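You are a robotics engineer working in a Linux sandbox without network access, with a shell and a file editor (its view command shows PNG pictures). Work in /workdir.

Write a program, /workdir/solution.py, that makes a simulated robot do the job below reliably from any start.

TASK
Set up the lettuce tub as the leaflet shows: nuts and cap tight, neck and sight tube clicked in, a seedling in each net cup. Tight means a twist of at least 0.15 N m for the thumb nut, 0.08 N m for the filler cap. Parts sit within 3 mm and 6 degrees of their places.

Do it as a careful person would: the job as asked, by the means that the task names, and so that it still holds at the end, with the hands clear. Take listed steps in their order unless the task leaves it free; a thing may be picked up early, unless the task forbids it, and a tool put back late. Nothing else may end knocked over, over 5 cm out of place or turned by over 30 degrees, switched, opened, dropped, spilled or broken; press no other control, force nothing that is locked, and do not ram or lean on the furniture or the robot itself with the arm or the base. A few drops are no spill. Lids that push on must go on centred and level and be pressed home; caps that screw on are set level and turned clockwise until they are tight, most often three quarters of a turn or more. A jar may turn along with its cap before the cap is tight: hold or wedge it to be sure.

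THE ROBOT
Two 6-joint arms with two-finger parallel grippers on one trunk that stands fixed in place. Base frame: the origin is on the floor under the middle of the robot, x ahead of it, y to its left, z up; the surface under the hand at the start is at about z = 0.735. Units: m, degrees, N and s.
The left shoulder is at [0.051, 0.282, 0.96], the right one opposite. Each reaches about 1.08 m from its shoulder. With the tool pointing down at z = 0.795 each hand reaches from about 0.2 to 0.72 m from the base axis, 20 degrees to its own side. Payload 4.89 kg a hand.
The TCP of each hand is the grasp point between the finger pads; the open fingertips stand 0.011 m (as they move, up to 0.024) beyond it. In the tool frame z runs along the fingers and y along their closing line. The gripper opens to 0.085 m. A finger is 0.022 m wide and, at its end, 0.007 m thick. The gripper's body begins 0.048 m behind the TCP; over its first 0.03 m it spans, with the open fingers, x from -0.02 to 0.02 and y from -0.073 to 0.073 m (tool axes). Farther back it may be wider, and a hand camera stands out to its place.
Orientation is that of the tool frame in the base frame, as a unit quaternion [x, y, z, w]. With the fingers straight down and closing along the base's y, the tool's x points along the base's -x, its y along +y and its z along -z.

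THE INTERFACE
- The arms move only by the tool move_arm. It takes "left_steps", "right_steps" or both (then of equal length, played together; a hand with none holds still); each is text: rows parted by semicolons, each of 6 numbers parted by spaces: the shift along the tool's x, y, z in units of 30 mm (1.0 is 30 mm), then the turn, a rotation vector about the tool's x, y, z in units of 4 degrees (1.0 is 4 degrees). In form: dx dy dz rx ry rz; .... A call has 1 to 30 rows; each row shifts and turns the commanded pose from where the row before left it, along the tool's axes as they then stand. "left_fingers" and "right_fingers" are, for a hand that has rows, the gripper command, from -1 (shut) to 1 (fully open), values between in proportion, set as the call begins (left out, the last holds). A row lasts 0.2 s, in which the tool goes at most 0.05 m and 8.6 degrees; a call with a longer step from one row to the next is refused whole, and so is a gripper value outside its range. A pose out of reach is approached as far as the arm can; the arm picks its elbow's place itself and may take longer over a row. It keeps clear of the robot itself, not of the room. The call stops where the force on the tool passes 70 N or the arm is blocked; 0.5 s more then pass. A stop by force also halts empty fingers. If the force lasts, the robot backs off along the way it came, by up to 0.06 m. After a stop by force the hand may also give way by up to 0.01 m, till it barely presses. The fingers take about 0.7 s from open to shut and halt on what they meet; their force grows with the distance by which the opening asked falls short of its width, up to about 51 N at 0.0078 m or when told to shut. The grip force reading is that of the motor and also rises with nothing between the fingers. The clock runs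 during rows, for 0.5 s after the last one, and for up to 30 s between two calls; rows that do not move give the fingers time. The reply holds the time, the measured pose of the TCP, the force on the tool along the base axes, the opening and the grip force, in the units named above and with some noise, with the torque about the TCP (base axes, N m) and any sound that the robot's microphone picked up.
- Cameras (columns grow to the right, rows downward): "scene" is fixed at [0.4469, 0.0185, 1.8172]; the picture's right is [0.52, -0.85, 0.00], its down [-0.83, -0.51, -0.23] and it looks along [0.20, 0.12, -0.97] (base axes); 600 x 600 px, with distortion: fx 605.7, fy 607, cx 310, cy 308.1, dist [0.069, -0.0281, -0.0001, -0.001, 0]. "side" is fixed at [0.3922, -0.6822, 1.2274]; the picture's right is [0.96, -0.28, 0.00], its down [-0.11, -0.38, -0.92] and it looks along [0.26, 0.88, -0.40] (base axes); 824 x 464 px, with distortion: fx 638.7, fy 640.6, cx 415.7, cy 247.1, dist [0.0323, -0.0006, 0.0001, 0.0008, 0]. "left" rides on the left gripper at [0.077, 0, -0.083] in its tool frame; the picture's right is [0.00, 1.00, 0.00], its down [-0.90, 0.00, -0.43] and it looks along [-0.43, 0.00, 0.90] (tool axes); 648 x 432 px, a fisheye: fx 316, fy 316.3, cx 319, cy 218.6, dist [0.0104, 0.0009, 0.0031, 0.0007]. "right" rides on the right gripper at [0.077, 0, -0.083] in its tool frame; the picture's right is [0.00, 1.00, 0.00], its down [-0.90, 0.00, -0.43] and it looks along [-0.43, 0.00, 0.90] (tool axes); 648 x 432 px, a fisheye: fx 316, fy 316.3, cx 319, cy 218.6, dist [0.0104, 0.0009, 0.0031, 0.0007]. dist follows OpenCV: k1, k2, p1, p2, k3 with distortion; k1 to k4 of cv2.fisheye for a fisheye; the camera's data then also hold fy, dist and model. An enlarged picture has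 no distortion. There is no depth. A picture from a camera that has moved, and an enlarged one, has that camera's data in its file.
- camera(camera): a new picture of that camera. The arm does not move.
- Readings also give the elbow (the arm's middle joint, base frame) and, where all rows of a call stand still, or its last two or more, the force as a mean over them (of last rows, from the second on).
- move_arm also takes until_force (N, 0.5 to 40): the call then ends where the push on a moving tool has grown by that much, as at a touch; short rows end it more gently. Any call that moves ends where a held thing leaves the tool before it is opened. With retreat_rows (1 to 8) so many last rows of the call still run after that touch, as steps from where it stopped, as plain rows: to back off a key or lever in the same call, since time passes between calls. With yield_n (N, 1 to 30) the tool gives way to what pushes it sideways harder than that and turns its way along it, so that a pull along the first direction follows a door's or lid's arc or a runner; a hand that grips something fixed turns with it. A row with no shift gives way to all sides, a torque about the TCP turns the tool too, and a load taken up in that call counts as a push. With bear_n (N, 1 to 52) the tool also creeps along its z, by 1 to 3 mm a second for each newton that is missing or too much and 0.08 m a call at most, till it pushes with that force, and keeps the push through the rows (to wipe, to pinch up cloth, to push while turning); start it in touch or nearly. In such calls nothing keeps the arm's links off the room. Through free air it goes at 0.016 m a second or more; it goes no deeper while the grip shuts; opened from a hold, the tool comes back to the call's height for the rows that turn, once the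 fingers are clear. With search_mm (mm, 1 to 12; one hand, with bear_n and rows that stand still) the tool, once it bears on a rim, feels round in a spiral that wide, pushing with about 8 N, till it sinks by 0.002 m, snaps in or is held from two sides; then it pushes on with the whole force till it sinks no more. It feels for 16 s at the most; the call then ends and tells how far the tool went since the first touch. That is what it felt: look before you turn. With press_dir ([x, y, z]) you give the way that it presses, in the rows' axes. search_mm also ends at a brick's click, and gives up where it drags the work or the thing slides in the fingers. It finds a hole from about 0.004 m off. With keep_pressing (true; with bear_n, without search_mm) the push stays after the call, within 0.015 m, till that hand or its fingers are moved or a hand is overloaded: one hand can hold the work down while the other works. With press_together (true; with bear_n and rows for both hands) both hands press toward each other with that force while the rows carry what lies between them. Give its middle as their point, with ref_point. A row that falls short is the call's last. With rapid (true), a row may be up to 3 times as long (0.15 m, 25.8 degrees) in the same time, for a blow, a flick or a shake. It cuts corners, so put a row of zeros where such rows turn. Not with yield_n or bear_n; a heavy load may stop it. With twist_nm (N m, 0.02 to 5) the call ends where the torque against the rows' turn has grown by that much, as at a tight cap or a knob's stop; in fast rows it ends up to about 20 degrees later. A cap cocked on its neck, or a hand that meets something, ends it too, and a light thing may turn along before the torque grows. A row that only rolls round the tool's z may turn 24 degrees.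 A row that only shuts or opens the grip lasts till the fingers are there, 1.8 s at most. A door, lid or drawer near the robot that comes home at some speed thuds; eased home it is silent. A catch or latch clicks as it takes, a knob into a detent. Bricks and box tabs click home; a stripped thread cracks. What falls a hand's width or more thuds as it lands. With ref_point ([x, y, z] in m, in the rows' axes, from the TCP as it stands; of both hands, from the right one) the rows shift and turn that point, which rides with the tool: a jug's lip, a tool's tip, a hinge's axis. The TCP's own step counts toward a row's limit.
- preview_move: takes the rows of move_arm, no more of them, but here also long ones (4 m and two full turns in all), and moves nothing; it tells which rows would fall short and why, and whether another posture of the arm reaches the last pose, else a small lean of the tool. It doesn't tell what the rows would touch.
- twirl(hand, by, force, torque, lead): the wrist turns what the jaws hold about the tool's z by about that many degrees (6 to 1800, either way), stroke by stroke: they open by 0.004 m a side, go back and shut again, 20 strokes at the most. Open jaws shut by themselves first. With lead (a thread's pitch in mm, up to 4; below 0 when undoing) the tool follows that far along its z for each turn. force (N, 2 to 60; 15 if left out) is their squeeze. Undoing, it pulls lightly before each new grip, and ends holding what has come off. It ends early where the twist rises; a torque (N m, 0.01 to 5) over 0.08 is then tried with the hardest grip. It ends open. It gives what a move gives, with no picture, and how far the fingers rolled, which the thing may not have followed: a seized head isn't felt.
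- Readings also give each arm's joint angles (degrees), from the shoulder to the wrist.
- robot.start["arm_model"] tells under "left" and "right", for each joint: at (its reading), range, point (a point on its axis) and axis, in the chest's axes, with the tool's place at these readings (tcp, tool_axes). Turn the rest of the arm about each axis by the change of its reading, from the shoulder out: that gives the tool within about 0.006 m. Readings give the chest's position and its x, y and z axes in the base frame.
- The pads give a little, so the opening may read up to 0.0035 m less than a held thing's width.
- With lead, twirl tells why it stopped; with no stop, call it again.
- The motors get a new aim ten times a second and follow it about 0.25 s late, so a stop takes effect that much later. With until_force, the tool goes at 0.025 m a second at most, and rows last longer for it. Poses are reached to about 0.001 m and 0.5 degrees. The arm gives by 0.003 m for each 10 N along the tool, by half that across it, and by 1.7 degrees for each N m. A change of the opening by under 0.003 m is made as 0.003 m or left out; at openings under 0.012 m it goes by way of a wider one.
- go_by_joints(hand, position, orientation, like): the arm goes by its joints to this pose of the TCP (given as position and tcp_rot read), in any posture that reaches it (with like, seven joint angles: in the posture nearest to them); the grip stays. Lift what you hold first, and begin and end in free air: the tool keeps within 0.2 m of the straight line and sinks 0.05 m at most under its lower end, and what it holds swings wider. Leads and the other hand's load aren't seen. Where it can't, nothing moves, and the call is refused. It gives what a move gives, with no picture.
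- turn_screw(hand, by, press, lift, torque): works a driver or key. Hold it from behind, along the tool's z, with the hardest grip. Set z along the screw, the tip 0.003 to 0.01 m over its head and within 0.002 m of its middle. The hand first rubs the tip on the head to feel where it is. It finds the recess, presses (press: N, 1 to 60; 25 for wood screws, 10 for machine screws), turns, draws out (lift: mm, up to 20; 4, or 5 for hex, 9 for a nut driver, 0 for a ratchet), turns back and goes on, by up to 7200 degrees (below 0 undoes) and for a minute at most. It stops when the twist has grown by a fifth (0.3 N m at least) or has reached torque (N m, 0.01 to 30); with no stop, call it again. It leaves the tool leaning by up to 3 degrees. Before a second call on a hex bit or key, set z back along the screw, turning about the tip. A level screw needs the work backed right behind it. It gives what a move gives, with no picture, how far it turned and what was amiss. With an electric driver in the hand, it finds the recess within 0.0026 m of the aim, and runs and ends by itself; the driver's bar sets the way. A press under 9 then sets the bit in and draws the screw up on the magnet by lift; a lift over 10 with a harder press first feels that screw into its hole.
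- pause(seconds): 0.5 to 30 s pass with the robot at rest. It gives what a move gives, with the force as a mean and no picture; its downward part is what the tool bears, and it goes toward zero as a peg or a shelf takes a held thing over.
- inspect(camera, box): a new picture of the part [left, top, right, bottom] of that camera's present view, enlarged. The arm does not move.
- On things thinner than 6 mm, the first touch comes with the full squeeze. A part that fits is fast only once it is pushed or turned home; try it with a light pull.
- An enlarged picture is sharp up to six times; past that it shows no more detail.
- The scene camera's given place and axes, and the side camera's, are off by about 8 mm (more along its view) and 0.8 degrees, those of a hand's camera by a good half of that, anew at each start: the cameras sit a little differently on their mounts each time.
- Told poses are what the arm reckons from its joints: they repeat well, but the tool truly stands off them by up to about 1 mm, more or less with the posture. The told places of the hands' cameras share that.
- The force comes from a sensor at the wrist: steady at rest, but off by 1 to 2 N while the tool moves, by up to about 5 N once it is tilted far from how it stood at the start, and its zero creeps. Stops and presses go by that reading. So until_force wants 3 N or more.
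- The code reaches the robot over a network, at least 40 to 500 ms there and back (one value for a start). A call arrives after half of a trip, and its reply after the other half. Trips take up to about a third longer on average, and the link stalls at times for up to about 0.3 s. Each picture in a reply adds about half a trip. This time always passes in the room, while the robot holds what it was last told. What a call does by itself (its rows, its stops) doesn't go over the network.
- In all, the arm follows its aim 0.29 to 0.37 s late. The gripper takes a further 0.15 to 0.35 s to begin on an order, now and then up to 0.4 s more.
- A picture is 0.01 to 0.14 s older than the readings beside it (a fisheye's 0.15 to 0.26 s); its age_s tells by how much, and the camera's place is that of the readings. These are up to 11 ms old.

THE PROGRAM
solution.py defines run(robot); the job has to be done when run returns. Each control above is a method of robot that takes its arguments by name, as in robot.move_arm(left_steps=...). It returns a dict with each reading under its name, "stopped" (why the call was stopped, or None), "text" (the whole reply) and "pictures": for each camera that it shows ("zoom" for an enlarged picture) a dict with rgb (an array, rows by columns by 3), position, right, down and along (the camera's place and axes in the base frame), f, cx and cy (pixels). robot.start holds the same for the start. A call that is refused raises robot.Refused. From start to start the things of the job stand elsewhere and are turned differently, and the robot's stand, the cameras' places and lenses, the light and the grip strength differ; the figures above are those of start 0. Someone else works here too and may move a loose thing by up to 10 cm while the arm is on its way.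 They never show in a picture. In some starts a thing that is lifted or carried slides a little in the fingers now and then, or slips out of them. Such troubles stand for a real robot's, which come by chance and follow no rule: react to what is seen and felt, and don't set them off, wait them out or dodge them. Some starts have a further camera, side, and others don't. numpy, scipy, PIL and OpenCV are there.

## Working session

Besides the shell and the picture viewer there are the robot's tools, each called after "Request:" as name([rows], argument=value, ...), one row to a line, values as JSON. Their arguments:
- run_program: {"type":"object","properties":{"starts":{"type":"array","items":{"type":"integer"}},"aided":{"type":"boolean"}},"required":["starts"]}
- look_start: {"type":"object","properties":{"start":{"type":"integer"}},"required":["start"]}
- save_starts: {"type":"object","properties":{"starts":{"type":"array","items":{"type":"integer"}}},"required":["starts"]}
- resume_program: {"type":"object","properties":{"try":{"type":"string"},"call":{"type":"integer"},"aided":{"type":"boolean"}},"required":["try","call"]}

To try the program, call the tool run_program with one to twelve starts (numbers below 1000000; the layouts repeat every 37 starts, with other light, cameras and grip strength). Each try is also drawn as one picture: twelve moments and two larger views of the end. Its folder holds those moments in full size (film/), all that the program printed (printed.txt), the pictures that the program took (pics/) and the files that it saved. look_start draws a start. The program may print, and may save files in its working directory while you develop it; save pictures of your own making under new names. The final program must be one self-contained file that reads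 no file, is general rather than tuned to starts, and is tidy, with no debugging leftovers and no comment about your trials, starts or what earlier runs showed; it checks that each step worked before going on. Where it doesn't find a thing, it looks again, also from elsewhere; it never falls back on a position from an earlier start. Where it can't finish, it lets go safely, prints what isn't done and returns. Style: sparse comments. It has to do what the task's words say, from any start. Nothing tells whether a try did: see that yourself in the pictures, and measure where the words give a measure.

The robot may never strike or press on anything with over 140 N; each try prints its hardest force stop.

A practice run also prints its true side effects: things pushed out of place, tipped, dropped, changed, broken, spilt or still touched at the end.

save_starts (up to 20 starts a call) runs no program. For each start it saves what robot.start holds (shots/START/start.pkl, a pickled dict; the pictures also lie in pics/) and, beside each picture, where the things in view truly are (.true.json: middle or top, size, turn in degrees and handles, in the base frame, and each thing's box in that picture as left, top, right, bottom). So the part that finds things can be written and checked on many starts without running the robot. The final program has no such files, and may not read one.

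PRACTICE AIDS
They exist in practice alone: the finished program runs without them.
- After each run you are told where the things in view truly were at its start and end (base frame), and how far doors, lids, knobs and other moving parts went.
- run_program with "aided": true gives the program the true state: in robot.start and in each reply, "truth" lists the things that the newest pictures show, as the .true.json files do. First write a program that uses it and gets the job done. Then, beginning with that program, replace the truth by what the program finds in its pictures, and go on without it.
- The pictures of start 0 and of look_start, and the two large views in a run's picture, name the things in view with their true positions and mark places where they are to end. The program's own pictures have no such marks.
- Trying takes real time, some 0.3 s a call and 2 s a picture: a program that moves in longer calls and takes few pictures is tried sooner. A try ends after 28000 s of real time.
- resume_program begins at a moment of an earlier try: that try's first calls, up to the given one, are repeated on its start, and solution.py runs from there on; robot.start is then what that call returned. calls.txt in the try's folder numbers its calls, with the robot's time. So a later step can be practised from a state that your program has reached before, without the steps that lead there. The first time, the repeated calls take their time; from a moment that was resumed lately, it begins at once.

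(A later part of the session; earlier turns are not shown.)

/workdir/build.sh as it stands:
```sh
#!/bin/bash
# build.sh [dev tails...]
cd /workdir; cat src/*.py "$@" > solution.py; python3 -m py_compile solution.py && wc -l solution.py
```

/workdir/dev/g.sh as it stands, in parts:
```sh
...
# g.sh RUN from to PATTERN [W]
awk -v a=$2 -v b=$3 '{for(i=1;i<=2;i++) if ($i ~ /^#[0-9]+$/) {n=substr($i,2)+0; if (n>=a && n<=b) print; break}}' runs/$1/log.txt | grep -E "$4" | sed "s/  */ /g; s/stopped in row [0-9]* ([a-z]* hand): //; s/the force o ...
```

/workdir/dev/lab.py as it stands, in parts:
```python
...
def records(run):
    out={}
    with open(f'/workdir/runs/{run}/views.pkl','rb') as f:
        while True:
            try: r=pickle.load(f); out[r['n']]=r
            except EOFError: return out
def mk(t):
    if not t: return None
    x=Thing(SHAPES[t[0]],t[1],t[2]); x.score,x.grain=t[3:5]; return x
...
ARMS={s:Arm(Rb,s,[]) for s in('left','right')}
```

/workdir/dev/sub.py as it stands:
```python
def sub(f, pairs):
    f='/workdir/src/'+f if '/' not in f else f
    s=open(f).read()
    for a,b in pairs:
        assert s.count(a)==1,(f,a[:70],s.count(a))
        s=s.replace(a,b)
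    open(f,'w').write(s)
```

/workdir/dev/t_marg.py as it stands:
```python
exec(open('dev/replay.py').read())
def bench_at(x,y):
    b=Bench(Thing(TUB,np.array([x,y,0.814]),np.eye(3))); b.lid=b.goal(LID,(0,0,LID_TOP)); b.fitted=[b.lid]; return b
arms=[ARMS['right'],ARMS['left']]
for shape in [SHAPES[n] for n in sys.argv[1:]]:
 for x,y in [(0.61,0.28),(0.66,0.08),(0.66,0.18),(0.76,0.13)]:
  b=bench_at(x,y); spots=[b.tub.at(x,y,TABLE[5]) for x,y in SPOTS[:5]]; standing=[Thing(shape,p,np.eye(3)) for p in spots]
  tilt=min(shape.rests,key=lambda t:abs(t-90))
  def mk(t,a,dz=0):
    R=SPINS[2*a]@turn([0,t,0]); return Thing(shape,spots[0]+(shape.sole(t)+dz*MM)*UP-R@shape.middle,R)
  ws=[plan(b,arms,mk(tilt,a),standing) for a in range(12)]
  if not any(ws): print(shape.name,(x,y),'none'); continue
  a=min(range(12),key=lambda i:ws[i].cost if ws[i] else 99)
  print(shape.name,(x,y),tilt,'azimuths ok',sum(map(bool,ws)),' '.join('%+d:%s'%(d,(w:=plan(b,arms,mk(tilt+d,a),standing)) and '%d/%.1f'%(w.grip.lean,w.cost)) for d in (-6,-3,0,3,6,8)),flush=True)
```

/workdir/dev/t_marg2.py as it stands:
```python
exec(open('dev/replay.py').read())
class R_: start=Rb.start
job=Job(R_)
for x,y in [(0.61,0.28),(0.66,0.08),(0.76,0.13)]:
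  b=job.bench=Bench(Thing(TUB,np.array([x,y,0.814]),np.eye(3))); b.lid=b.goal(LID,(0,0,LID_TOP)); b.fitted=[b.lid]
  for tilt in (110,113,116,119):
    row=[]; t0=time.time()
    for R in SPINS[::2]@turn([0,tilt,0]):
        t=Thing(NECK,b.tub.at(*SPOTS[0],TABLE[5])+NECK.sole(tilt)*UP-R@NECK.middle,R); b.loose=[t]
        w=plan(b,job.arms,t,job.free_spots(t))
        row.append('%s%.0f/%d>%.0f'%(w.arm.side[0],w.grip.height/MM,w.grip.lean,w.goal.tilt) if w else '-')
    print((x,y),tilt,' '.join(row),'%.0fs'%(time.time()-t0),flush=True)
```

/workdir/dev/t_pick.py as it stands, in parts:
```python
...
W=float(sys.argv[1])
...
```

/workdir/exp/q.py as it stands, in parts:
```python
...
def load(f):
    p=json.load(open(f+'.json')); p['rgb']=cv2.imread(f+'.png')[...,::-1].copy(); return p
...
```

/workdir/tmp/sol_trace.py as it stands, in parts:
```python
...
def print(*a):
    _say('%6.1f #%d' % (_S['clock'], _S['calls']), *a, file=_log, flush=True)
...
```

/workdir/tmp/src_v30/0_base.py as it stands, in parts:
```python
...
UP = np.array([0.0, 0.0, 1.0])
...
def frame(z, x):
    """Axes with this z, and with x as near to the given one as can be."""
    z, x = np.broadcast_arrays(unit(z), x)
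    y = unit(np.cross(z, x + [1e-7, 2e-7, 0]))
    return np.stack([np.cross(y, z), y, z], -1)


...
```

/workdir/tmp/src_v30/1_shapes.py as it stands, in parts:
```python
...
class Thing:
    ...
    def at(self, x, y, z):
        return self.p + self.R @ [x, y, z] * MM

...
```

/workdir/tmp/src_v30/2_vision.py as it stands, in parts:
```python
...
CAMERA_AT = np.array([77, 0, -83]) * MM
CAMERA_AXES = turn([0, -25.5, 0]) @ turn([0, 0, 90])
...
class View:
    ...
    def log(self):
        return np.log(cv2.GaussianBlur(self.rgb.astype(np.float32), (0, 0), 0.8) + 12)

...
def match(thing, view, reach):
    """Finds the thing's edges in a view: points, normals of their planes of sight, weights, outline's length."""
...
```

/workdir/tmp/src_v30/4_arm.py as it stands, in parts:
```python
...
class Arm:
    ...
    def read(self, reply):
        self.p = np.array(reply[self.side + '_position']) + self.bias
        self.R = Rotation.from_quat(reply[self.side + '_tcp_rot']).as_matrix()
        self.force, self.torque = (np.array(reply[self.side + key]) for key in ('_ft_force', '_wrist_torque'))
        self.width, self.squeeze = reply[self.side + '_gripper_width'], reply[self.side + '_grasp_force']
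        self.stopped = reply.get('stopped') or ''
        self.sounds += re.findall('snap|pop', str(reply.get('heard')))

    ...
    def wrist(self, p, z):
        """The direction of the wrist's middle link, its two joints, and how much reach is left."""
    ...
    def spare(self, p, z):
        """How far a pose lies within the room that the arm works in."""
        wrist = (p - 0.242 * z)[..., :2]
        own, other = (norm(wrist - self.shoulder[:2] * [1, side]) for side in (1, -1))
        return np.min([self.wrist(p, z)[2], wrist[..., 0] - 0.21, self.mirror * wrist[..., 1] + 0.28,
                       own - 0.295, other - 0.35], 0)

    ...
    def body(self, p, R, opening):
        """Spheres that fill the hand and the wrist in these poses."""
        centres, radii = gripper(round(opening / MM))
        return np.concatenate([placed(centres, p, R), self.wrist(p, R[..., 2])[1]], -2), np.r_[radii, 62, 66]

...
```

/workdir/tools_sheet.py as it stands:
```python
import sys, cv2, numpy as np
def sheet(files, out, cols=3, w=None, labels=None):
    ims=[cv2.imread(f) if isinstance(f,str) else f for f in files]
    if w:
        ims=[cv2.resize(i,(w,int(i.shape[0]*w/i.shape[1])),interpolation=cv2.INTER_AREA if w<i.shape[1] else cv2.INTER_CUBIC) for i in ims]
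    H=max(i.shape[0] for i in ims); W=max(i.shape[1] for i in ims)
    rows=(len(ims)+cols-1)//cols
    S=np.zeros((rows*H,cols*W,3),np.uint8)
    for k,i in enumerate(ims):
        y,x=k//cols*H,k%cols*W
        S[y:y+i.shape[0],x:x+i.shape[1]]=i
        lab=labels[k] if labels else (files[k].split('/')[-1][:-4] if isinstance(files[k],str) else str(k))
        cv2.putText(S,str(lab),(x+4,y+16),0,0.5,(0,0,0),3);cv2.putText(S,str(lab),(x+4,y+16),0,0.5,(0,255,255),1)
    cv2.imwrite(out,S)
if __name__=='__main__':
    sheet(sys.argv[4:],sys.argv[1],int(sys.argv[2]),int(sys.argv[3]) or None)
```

```bash
cd /workdir && n=$(grep -n "TRIAL FAILED" runs/047_start28/log.txt | head -1 | cut -d: -f1); sed -n "$((n-14)),$((n+1))p" runs/047_start28/log.txt | sed "s/  */ /g; s/stopped in row [0-9]* ([a-z]* hand): //; s/the force on the tool changed by as much as.*/TOUCH/; s/'//g" | cut -c1-190; echo; for s in 28 33 27; do grep -A14 "TRIAL plan left 9.0 -45" runs/047_start$s/log.txt | grep -E "fingers': -1|confirm" | sed "s/  */ /g; s/'//g" | cut -c1-150; done
```

```text
 102.4 #58 plan neck@[-191.4 -60.7 -59.2] t104 s0.89 0 -> left lean -45 width 36 open 49 lack 0.0 cost 8.4 neck@[-205. 30. -77.] t10 s0.00 0.3s
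 102.4 #58 TRIAL plan left 9.0 -45 to 10
 #59 move r 14 {fingers: 1.0} [-290.8 -728.6 264. ] F [ 1. 1. -0.] w85.2 g0.0 
 #60 move l 18 {fingers: 0.15} [-219.3 -61.3 4.3] F [ 1. -0. -2.] w49.2 g0.0 
 #61 view 24 bias [ 0.6 0.15 -0.29] [ 0.19 -0.04 -0.04]
 111.2 #61 confirm neck@[-190.7 -60.8 -59.5] t101 s0.98 [ 0.53 -0.13 0.31] shows 1.00
 #62 move l 3 [-217.8 -62.3 4. ] F [ 1. 0. -2.] w49.2 g0.0 
 adjusted [ 0.11 -0.33 -0.4 ] [ 0.12 -0.13 -0.16]
 #63 move l 16 {until_force: 5} [-217.7 -62.2 -17.6] F [ 1. 0. -2.] w49.2 g0.0 left hand out of reach, approached as far as the arm can: row 6 (row 6: the arm would meet the robots body; sho
 #64 move l 4 [-217.6 -62.2 -17.5] F [ 1. 0. -2.] w49.2 g0.0 left hand out of reach, approached as far as the arm can: row 1 (row 1: the arm would meet the robots body; short by 0.016 m and 
 #65 move l 4 [-217.6 -62.2 -17.5] F [ 1. 0. -2.] w49.2 g0.1 left hand out of reach, approached as far as the arm can: row 1 (row 1: the arm would meet the robots body; short by 0.016 m and 
 #66 move l 4 [-217.7 -62.2 -17.5] F [ 2. 0. -2.] w49.2 g0.0 left hand out of reach, approached as far as the arm can: row 1 (row 1: the arm would meet the robots body; short by 0.016 m and 
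 adjusted [ 0.21 -0.23 31.63] [ 0.12 -0.13 -0.16]
 #67 move l 1 {fingers: -1.0} [-217.7 -62.2 -17.5] F [ 1. 0. -2.] w0.0 g37.8 
 118.9 #67 TRIAL FAILED the grip missed the filler neck
 #68 move l 1 {fingers: 0.15} [-217.6 -62.2 -17.5] F [ 1. 0. -2.] w49.2 g0.1 

 111.2 #61 confirm neck@[-190.7 -60.8 -59.5] t101 s0.98 [ 0.53 -0.13 0.31] shows 1.00
 #67 move l 1 {fingers: -1.0} [-217.7 -62.2 -17.5] F [ 1. 0. -2.] w0.0 g37.8 
 135.6 #77 confirm neck@[-190.3 -60.8 -59.4] t103 s0.93 [ 0.22 -0.21 0.3 ] shows 1.00
 #84 move l 1 {fingers: -1.0} [-217. -65.9 -13.3] F [ 2. -0. -2.] w0.0 g37.8 
 232.1 #106 confirm neck@[-191.4 23.8 -59. ] t107 s0.82 [0.63 0.39 0.17] shows 0.98
 #112 move l 1 {fingers: -1.0} [-219.3 29.6 -51. ] F [ 1. 0. -1.] w34.5 g42.2 
 216.1 #96 confirm neck@[-281.2 42. -59. ] t107 s0.91 [ 0.15 -0.05 0.06] shows 0.98
 #102 move l 1 {fingers: -1.0} [-275.3 14.6 -51.4] F [ 2. -3. 0.] w34.8 g37.9 
 303.2 #131 confirm neck@[-276. 42. -59.2] t105 s0.90 [ 0. -0.17 0.13] shows 0.98
 #136 move l 1 {fingers: -1.0} [-270.9 14.4 -50.5] F [ 1. -3. -1.] w34.8 g37.7 
 450.3 #192 confirm neck@[-197.7 106.4 -58.5] t110 s0.94 [ 1.25 -0.56 -0.48] shows 1.00
 #200 move l 1 {fingers: -1.0} [-201.2 134.4 -52.6] F [1. 4. 4.] w33.1 g37.7 
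```

```bash
cd /workdir && for f in runs/0[234]*_start*/log.txt; do c=$(grep -c "out of reach" $f); [ $c -gt 0 ] && echo "${f:5:12} $c $(grep -o "row [0-9]*: [a-z' ]*" $f | sed 's/row [0-9]*: //' | sort | uniq -c | tr -s ' \n' ' ')"; done | cut -c1-160; grep -m2 "out of reach" runs/047_start28/log.txt | cut -c1-420; ls runs/*/views.pkl | wc -l
```

```text
020_start9/l 1  1 joint 
022_start15/ 1  1 joint 
023_start38/ 2  2 joint 
023_start51/ 4  4 joint 
023_start53/ 1  1 the arm would meet the robot's body 
024_start43/ 3  3 joint 
024_start47/ 1  1 joint 
033_start38/ 3  3 the arm would meet the robot's body 
033_start47/ 1  1 the arm would meet the robot's body 
034_start45/ 2  2 the arm would meet the robot's body 
047_start28/ 8  8 the arm would meet the robot's body 
        #63 move l 16 {'until_force': 5} [-217.7  -62.2  -17.6] F [ 1.  0. -2.] w49.2 g0.0  left hand out of reach, approached as far as the arm can: row 6 (row 6: the arm would meet the robot's body; short by 0.005 m and 0.0 degrees)
        #64 move l 4  [-217.6  -62.2  -17.5] F [ 1.  0. -2.] w49.2 g0.0  left hand out of reach, approached as far as the arm can: row 1 (row 1: the arm would meet the robot's body; short by 0.016 m and 0.0 degrees)
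127
```

```bash
cd /workdir && cat > dev/t_body.py <<'E'
exec(open('dev/lab.py').read())
import re,os
ok=[];bad=[]
for f in sorted(glob.glob('runs/0[234]*_start*/views.pkl')):
    d=os.path.dirname(f); log=open(d+'/log.txt').read().split('\n')
    try: recs=records(d[5:])
    except Exception as e: continue
    if not recs: continue
    last=None; k=0
    for i,l in enumerate(log):
        m=re.match(r'\s*#(\d+) view (\d+)',l)
        if m and int(m[2]) in recs:
            r=recs[int(m[2])]; ax=frame(np.array(r['pic']['along']),np.array(r['pic']['right'])); R=ax@CAMERA_AXES.T
            b=r['state']['bench']; last=(r['side'],R,mk(b['tub']) if b else None); p=np.array(r['pic']['position'])-R@CAMERA_AT
            ok.append((r['side']=='left',*p,*R[:,2])); continue
        m=re.match(r'\s*#(\d+) move ([lr]) (\d+) (\{.*?\})? ?\[([^\]]*)\]',l)
        if m and last and last[2]:
            p=last[2].at(*map(float,m[5].split()))
            same=m[2]==last[0][0] and 'fingers' not in (m[4] or '') and (int(m[3])<=4 or 'until' in (m[4] or ''))
            if "robot's body" in l: print(d[5:],m[1],m[2],m[3],'known R' if same else 'R?',p.round(3),last[1][:,2].round(2)); bad+=[(last[0]=='left',*p,*last[1][:,2])]*same
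            elif same and 'until' in (m[4] or '') and 'reach' not in l: ok.append((last[0]=='left',*p,*last[1][:,2]))
            if not same and int(m[3])>4: last=None
np.savez('tmp/body.npz',ok=ok,bad=bad); print(len(ok),len(bad))
E
python3 dev/t_body.py 2>&1 | tail -22
cat > dev/t_body2.py <<'E'
exec(open('dev/lab.py').read())
D=np.load('tmp/body.npz')
def f(A):
    out=[]
    for a in A:
        arm=ARMS['left' if a[0] else 'right']; p,z=a[1:4],a[4:]; j=arm.wrist(p,z)[1]*[1,arm.mirror,1]; w=(p-.242*z)*[1,arm.mirror,1]
        out.append([*w,*j[0],*j[1],arm.spare(p,z)])
    return np.array(out)
B=f(D['bad']); print('bad wrist | j0 | j1 | spare\n',np.unique((B*1000).round(),axis=0).astype(int))
O=D['ok']; W=O[:,1:4]-.242*O[:,4:]; O=f(O[W[:,0]<0.40]); np.save('tmp/bodyO.npy',O)
O=O[O[:,1]<0.12]; print(len(O),'ok with smallest joint x\n',(O[np.argsort(np.minimum(O[:,3],O[:,6]))[:24]]*1000).round().astype(int))
E
python3 dev/t_body2.py
```

```text
023_start53 529 r 13 R? [0.65 0.09 0.91] [-0. -0. -1.]
033_start38 69 l 12 R? [0.47 0.08 0.8 ] [-0.37  0.16 -0.92]
033_start38 72 l 14 known R [0.47 0.08 0.79] [ 0.88 -0.   -0.48]
033_start47 152 l 14 known R [0.42 0.26 0.82] [ 0.77  0.44 -0.45]
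047_start28 63 l 16 known R [0.44 0.12 0.8 ] [ 0.86  0.04 -0.51]
047_start28 64 l 4 known R [0.44 0.12 0.8 ] [ 0.86  0.04 -0.51]
047_start28 65 l 4 known R [0.44 0.12 0.8 ] [ 0.86  0.04 -0.51]
047_start28 66 l 4 known R [0.44 0.12 0.8 ] [ 0.86  0.04 -0.51]
047_start28 80 l 16 known R [0.44 0.11 0.8 ] [ 0.86  0.22 -0.46]
047_start28 81 l 4 known R [0.44 0.11 0.8 ] [ 0.86  0.22 -0.46]
047_start28 82 l 4 known R [0.44 0.11 0.8 ] [ 0.86  0.22 -0.46]
047_start28 83 l 4 known R [0.44 0.11 0.8 ] [ 0.86  0.22 -0.46]
19221 10
bad wrist | j0 | j1 | spare
 [[234 147 927 171 188 861 241 294 861  24]
 [235  59 912 185 109 842 274 199 842  25]
 [235 106 920 186 145 842 266 243 842  25]
 [235 106 920 187 145 842 267 243 842  25]
 [259  77 911 215 115 830 296 212 830  49]]
233 ok with smallest joint x
 [[ 246  113 1152  166  173 1151  242  274 1151   36]
 [ 247  117 1270  166  176 1270  241  278 1270   37]
 [ 247  116 1151  167  175 1152  242  278 1152   37]
 [ 248  117 1151  167  176 1151  242  279 1151   38]
 [ 247  116 1150  167  175 1150  242  278 1150   37]
 [ 248  115 1248  168  174 1249  243  277 1249   38]
 [ 248  115 1248  168  174 1249  243  277 1249   38]
 [ 248  114 1271  168  173 1271  243  275 1271   38]
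 [ 249  116 1151  168  175 1151  243  278 1151   39]
 [ 249  112 1152  169  172 1152  245  274 1152   39]
 [ 249  111 1271  169  171 1271  245  273 1271   39]
 [ 254  120 1156  172  177 1156  245  281 1156   44]
 [ 254  119 1274  173  177 1273  246  281 1273   44]
 [ 254  110 1155  173  170 1155  249  272 1155   44]
 [ 255  118 1155  174  176 1155  247  280 1155   45]
 [ 256  118 1275  174  175 1275  247  279 1275   46]
 [ 255  113 1248  174  172 1248  249  275 1248   45]
 [ 255  113 1248  174  172 1248  249  275 1248   45]
 [ 255  113 1274  174  172 1274  249  274 1274   45]
 [ 256  117 1154  174  175 1154  247  279 1154   46]
 [ 256  113 1155  175  171 1155  249  274 1155   46]
 [ 257  111 1275  176  170 1275  251  272 1275   47]
 [ 258  117 1156  176  175 1156  249  279 1156   48]
 [ 257  110 1274  176  169 1274  251  271 1274   47]]
```

```bash
cd /workdir && python3 - <<'E'
import numpy as np
np.set_printoptions(linewidth=150)
O=np.load('tmp/bodyO.npy')*1000
L=O[np.minimum(O[:,5],O[:,8])<930]; L=L[np.argsort(np.minimum(L[:,3],L[:,6]))]
print(len(O),len(L)); print(L[:26].round().astype(int))
E
grep -h -B1 -A3 "robot's body" runs/023_start53/log.txt runs/034_start45/log.txt | sed "s/  */ /g; s/'//g" | cut -c1-170 | head -14
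```

```text
357 77
[[ 234  147  933  171  188  866  240  294  866   24]
 [ 260  148  954  179  195  917  244  304  917   43]
 [ 260  136  951  181  186  916  248  293  916   50]
 [ 261  139  950  182  187  913  248  296  913   51]
 [ 262  143  949  183  190  912  248  299  912   48]
 [ 234   60  929  183  110  858  273  201  858   24]
 [ 263  141  954  184  189  917  249  297  917   50]
 [ 233  106  942  185  146  864  265  244  864   23]
 [ 262   86  954  187  146  926  267  246  926   52]
 [ 265   93  954  189  152  925  266  252  925   55]
 [ 260  128  943  194  171  881  264  277  881   50]
 [ 269  109  942  203  156  882  276  260  882   59]
 [ 269  119  967  205  162  903  276  268  903   59]
 [ 271  122  970  206  164  906  276  270  906   61]
 [ 271  122  939  207  164  875  277  270  875   61]
 [ 281  128  961  210  171  905  276  279  905   71]
 [ 259   78  911  215  115  830  296  212  830   49]
 [ 292  194  937  217  221  876  260  340  876   29]
 [ 292  194  969  217  221  908  260  340  908   29]
 [ 305  177  939  218  212  903  266  330  903   50]
 [ 282   12  965  219   74  918  308  164  918   72]
 [ 271 -111  945  220  -39  900  324   35  900   24]
 [ 281  -32  875  224   33  925  319  117  925   71]
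 [ 282  -32  878  224   33  927  319  118  927   72]
 [ 282  -33  871  225   32  922  320  116  922   72]
 [ 283  -34  874  226   31  925  321  115  925   73]]
 980.3 #528 plan cup@[ 31.8 -75.2 20.7] t74 s0.65 0 -> right lean -10 width 49 open 62 lack 0.0 cost 3.8 cup@[-205. -240. -79.] t0 s0.00 0.8s
 #529 move r 13 {fingers: 0.46} [-13.3 -40.7 97.7] F [-1. 0. -1.] w62.4 g0.1 right hand out of reach, approached as far as the arm can: row 11 (row 11: the arm would meet
 #530 view 126 bias [0.48 1. 0.2 ] [ 0.01 0.01 -0.05]
 984.8 #530 confirm cup@[ 30.7 -74.9 19.6] t71 s0.69 [ 0.5 1.63 -0.08] shows 0.75
 #531 move r 3 [ -8.9 -37.7 97.8] F [-2. 0. -1.] w62.4 g0.0 
--
 #170 move l 1 [-183.5 152.2 20.2] F [0. 1. 1.] w48.0 g10.6 
 #171 move l 12 [-184. 152.9 17.2] F [-1. 1. 1.] w48.0 g10.8 left hand out of reach, approached as far as the arm can: row 8 (row 8: the arm would meet the robots body; s
 #172 move l 1 {fingers: 0.46} [-184.2 153.2 16.6] F [-1. 1. 1.] w62.4 g0.1 
 #173 move l 4 [-184. 153. 76.9] F [-2. 1. 1.] w62.4 g0.2 
 #174 move l 6 {fingers: 1.0} [-180.8 152.8 190.9] F [-1. -0. -0.] w85.2 g0.0 
--
 #206 move l 20 [-228.1 146.1 25.8] F [-0. -0. 1.] w32.4 g0.2 
 #207 move l 7 [-227. 146.3 -6.3] F [-0. 0. 1.] w32.4 g0.1 left hand out of reach, approached as far as the arm can: row 5 (row 5: the arm would meet the robots body; sho
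```

```bash
cd /workdir && python3 - <<'E'
exec(open('dev/sub.py').read())
sub('4_arm.py',[("""        wrist = (p - 0.242 * z)[..., :2]
""","""        wrist, (_, joints, reach) = (p - 0.242 * z)[..., :2], self.wrist(p, z)
"""),("""        return np.min([self.wrist(p, z)[2], wrist[..., 0] - 0.21, self.mirror * wrist[..., 1] + 0.28,
""","""        trunk = np.min(joints[..., 0] + joints[..., 2], -1) - 1.045
        return np.min([reach, trunk, wrist[..., 0] - 0.21, self.mirror * wrist[..., 1] + 0.28,
""")])
E
python3 - <<'E'
exec(open('dev/lab.py').read())
D=np.load('tmp/body.npz')
for k in ('bad','ok'):
    A=D[k]; s=np.where(A[:,0]>0,ARMS['left'].spare(A[:,1:4],A[:,4:]),ARMS['right'].spare(A[:,1:4],A[:,4:]))
    j=np.where(A[:,0,None,None]>0,ARMS['left'].wrist(A[:,1:4],A[:,4:])[1],ARMS['right'].wrist(A[:,1:4],A[:,4:])[1]); tr=(j[...,0]+j[...,2]).min(-1)-1.045
    print(k,len(A),'trunk term under 12 mm:',(tr<0.012).sum(),' is the tightest limit:',(tr<=s).sum())
print(ARMS['left'].spare(np.array([.5,.2,.9]),-UP))
E
python3 dev/t_marg.py 'filler cap' 'thumb nut' 'sight tube' 'net cup' 'seedling' 'float' | cut -c1-140; python3 dev/t_marg2.py | cut -c1-150
```

```text
bad 10 trunk term under 12 mm: 10  is the tightest limit: 10
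ok 19221 trunk term under 12 mm: 4  is the tightest limit: 34
0.19693495504995373
filler cap (0.61, 0.28) 90 azimuths ok 6 -6:-32/4.8 -3:-32/4.9 +0:-32/5.0 +3:-32/5.3 +6:-32/5.8 +8:-45/6.9
filler cap (0.66, 0.08) 90 azimuths ok 9 -6:-32/4.5 -3:-32/4.6 +0:-32/4.7 +3:-32/5.0 +6:-32/5.6 +8:-45/6.7
filler cap (0.66, 0.18) 90 azimuths ok 9 -6:-32/4.6 -3:-32/4.7 +0:-32/4.8 +3:-32/5.1 +6:-32/5.7 +8:-45/6.8
filler cap (0.76, 0.13) 90 azimuths ok 9 -6:-32/4.5 -3:-32/4.6 +0:-32/4.7 +3:-32/5.0 +6:-32/5.6 +8:-45/6.7
thumb nut (0.61, 0.28) 90 azimuths ok 8 -6:-32/4.9 -3:-32/5.0 +0:-32/5.2 +3:-32/5.7 +6:-45/6.3 +8:-45/6.4
thumb nut (0.66, 0.08) 90 azimuths ok 9 -6:-32/4.7 -3:-32/4.8 +0:-32/5.0 +3:-32/5.5 +6:-45/6.2 +8:-45/6.2
thumb nut (0.66, 0.18) 90 azimuths ok 9 -6:-32/4.7 -3:-32/4.8 +0:-32/5.1 +3:-32/5.5 +6:-45/6.2 +8:-45/6.3
thumb nut (0.76, 0.13) 90 azimuths ok 9 -6:-32/4.6 -3:-32/4.7 +0:-32/5.0 +3:-32/5.5 +6:-45/6.1 +8:-45/6.2
sight tube (0.61, 0.28) 93 azimuths ok 6 -6:45/5.2 -3:55/5.7 +0:55/6.2 +3:63/6.0 +6:55/5.8 +8:-45/5.7
sight tube (0.66, 0.08) 93 azimuths ok 9 -6:45/4.9 -3:55/5.5 +0:55/5.9 +3:63/5.7 +6:55/5.5 +8:63/5.6
sight tube (0.66, 0.18) 93 azimuths ok 9 -6:45/5.0 -3:55/5.6 +0:55/6.0 +3:63/5.8 +6:55/5.7 +8:-45/5.5
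sight tube (0.76, 0.13) 93 azimuths ok 9 -6:45/4.9 -3:55/5.5 +0:55/6.0 +3:63/5.7 +6:63/5.6 +8:63/5.6
net cup (0.61, 0.28) 72 azimuths ok 12 -6:-10/3.3 -3:-10/3.3 +0:-10/3.5 +3:-20/4.1 +6:-20/4.1 +8:-20/4.2
net cup (0.66, 0.08) 72 azimuths ok 12 -6:-10/3.1 -3:-10/3.2 +0:-10/3.4 +3:-20/3.8 +6:-20/3.9 +8:-20/4.0
net cup (0.66, 0.18) 72 azimuths ok 12 -6:-10/3.2 -3:-10/3.2 +0:-10/3.5 +3:-20/4.0 +6:-20/4.0 +8:-20/4.1
net cup (0.76, 0.13) 72 azimuths ok 12 -6:-10/3.1 -3:-10/3.2 +0:-10/3.4 +3:-20/3.8 +6:-20/3.9 +8:-20/4.0
seedling (0.61, 0.28) 84 azimuths ok 12 -6:45/8.2 -3:45/8.3 +0:45/8.4 +3:45/8.6 +6:45/8.8 +8:55/8.9
seedling (0.66, 0.08) 84 azimuths ok 12 -6:45/7.9 -3:45/8.0 +0:45/8.1 +3:45/8.3 +6:45/8.5 +8:55/8.6
seedling (0.66, 0.18) 84 azimuths ok 12 -6:45/8.1 -3:45/8.2 +0:45/8.3 +3:45/8.4 +6:55/8.7 +8:55/8.7
seedling (0.76, 0.13) 84 azimuths ok 12 -6:45/8.0 -3:45/8.1 +0:45/8.2 +3:45/8.4 +6:55/8.6 +8:55/8.7
float (0.61, 0.28) 95 azimuths ok 8 -6:-32/5.1 -3:55/5.4 +0:55/5.7 +3:55/5.9 +6:55/6.3 +8:55/6.5
float (0.66, 0.08) 95 azimuths ok 9 -6:-32/4.7 -3:-32/5.1 +0:-32/5.5 +3:-45/5.8 +6:-45/5.9 +8:-45/5.9
float (0.66, 0.18) 95 azimuths ok 9 -6:-32/4.9 -3:55/5.2 +0:55/5.6 +3:55/5.8 +6:55/6.1 +8:55/6.3
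float (0.76, 0.13) 95 azimuths ok 9 -6:55/4.9 -3:55/5.1 +0:55/5.5 +3:55/5.7 +6:55/6.1 +8:55/6.3
(0.61, 0.28) 110 l9/-110>110 l9/-110>110 l24/-55>10 l24/63>0 l9/72>10 r9/110>110 l9/72>10 l9/-55>10 r24/63>0 r24/63>0 r9/-45>0 l9/-110>110 11s
(0.61, 0.28) 113 l9/-110>110 l9/-110>110 l9/-55>10 l24/-55>10 l9/72>10 r9/110>110 l9/72>10 l24/72>10 l24/-55>10 l24/-55>10 r24/-55>10 l9/-110>110 10s
(0.61, 0.28) 116 l9/-110>110 l9/-110>110 l9/-55>10 l24/-55>10 l9/72>10 r9/110>110 r9/110>110 l24/72>10 l24/-55>10 l24/-55>10 r24/-55>10 l9/-110>110 11
(0.61, 0.28) 119 l9/-110>110 l9/-110>110 l9/72>10 l9/-55>10 l9/72>10 l9/110>110 r9/110>110 l9/72>10 l9/-55>10 l9/-55>10 l9/-55>10 l9/-110>110 12s
(0.66, 0.08) 110 l9/-110>110 l9/-110>110 r24/-55>10 l24/63>0 l24/63>0 r24/63>0 r24/63>0 r24/63>0 r24/63>0 r24/63>0 r9/-45>0 r9/110>110 10s
(0.66, 0.08) 113 l9/-110>110 l9/-110>110 r9/-55>10 r24/-55>10 l24/-55>10 r24/-63>10 r24/72>10 l24/-55>10 l24/-55>10 r24/-55>10 r24/-55>10 r9/110>110 1
(0.66, 0.08) 116 l9/-110>110 l9/-110>110 r9/-55>10 r24/-55>10 r9/-55>10 r24/72>10 r24/72>10 l9/-55>10 l9/-55>10 r24/-55>10 r24/-55>10 r9/110>110 10s
(0.66, 0.08) 119 l9/-110>110 l9/-110>110 l24/-63>10 r9/-55>10 l24/-63>10 r24/72>10 r24/72>10 l24/-63>10 l9/-55>10 l9/-55>10 r9/-55>10 l9/-110>110 10s
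(0.76, 0.13) 110 r9/110>110 l9/-110>110 l24/-55>10 l24/63>0 l24/63>0 r24/63>0 r24/63>0 r24/63>0 r24/63>0 r24/63>0 r9/-45>0 r9/110>110 10s
(0.76, 0.13) 113 r9/110>110 l9/-110>110 l9/-55>10 l24/-55>10 l24/-55>10 r24/-55>10 r24/-55>10 l24/-55>10 l24/-55>10 l24/-55>10 r24/-55>10 r9/110>110 1
(0.76, 0.13) 116 l9/-110>110 l9/-110>110 l9/-55>10 l24/-55>10 r9/-55>10 r24/-55>10 r9/-55>10 l24/-55>10 l24/-55>10 l24/-55>10 r24/-55>10 r9/110>110 11
(0.76, 0.13) 119 l9/-110>110 l9/-110>110 l24/-63>10 l9/-55>10 r24/-63>10 r9/-55>10 r24/-63>10 l9/-55>10 l9/-55>10 l9/-55>10 r9/-55>10 r9/110>110 11s
```

```bash
cd /workdir && ./build.sh && awk 'length>120' solution.py | wc -l; diff tmp/solution_v30.py solution.py; md5sum solution.py; cp solution.py tmp/solution_v31.py; rm -rf tmp/src_v31; cp -r src tmp/src_v31; ls runs | sed 's/.*start//' | sort -n | uniq | tail -12 | tr '\n' ' '
```

```text
1773 solution.py
0
944c944
<         wrist = (p - 0.242 * z)[..., :2]
---
>         wrist, (_, joints, reach) = (p - 0.242 * z)[..., :2], self.wrist(p, z)
946c946,947
<         return np.min([self.wrist(p, z)[2], wrist[..., 0] - 0.21, self.mirror * wrist[..., 1] + 0.28,
---
>         trunk = np.min(joints[..., 0] + joints[..., 2], -1) - 1.045
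>         return np.min([reach, trunk, wrist[..., 0] - 0.21, self.mirror * wrist[..., 1] + 0.28,
1446a1448,1449
>         if shape is NECK:  # it lies head down, and rights itself from a slant
>             yield from [Thing(shape, p + 2 * MM * UP, R) for p in spots[:2] for R in SPINS[::2] @ turn([0, 10, 0])]
fe4a22d0a5b541816e90d5b6da182f42  solution.py
58 59 60 74 75 76 77 78 79 80 81 91 
```

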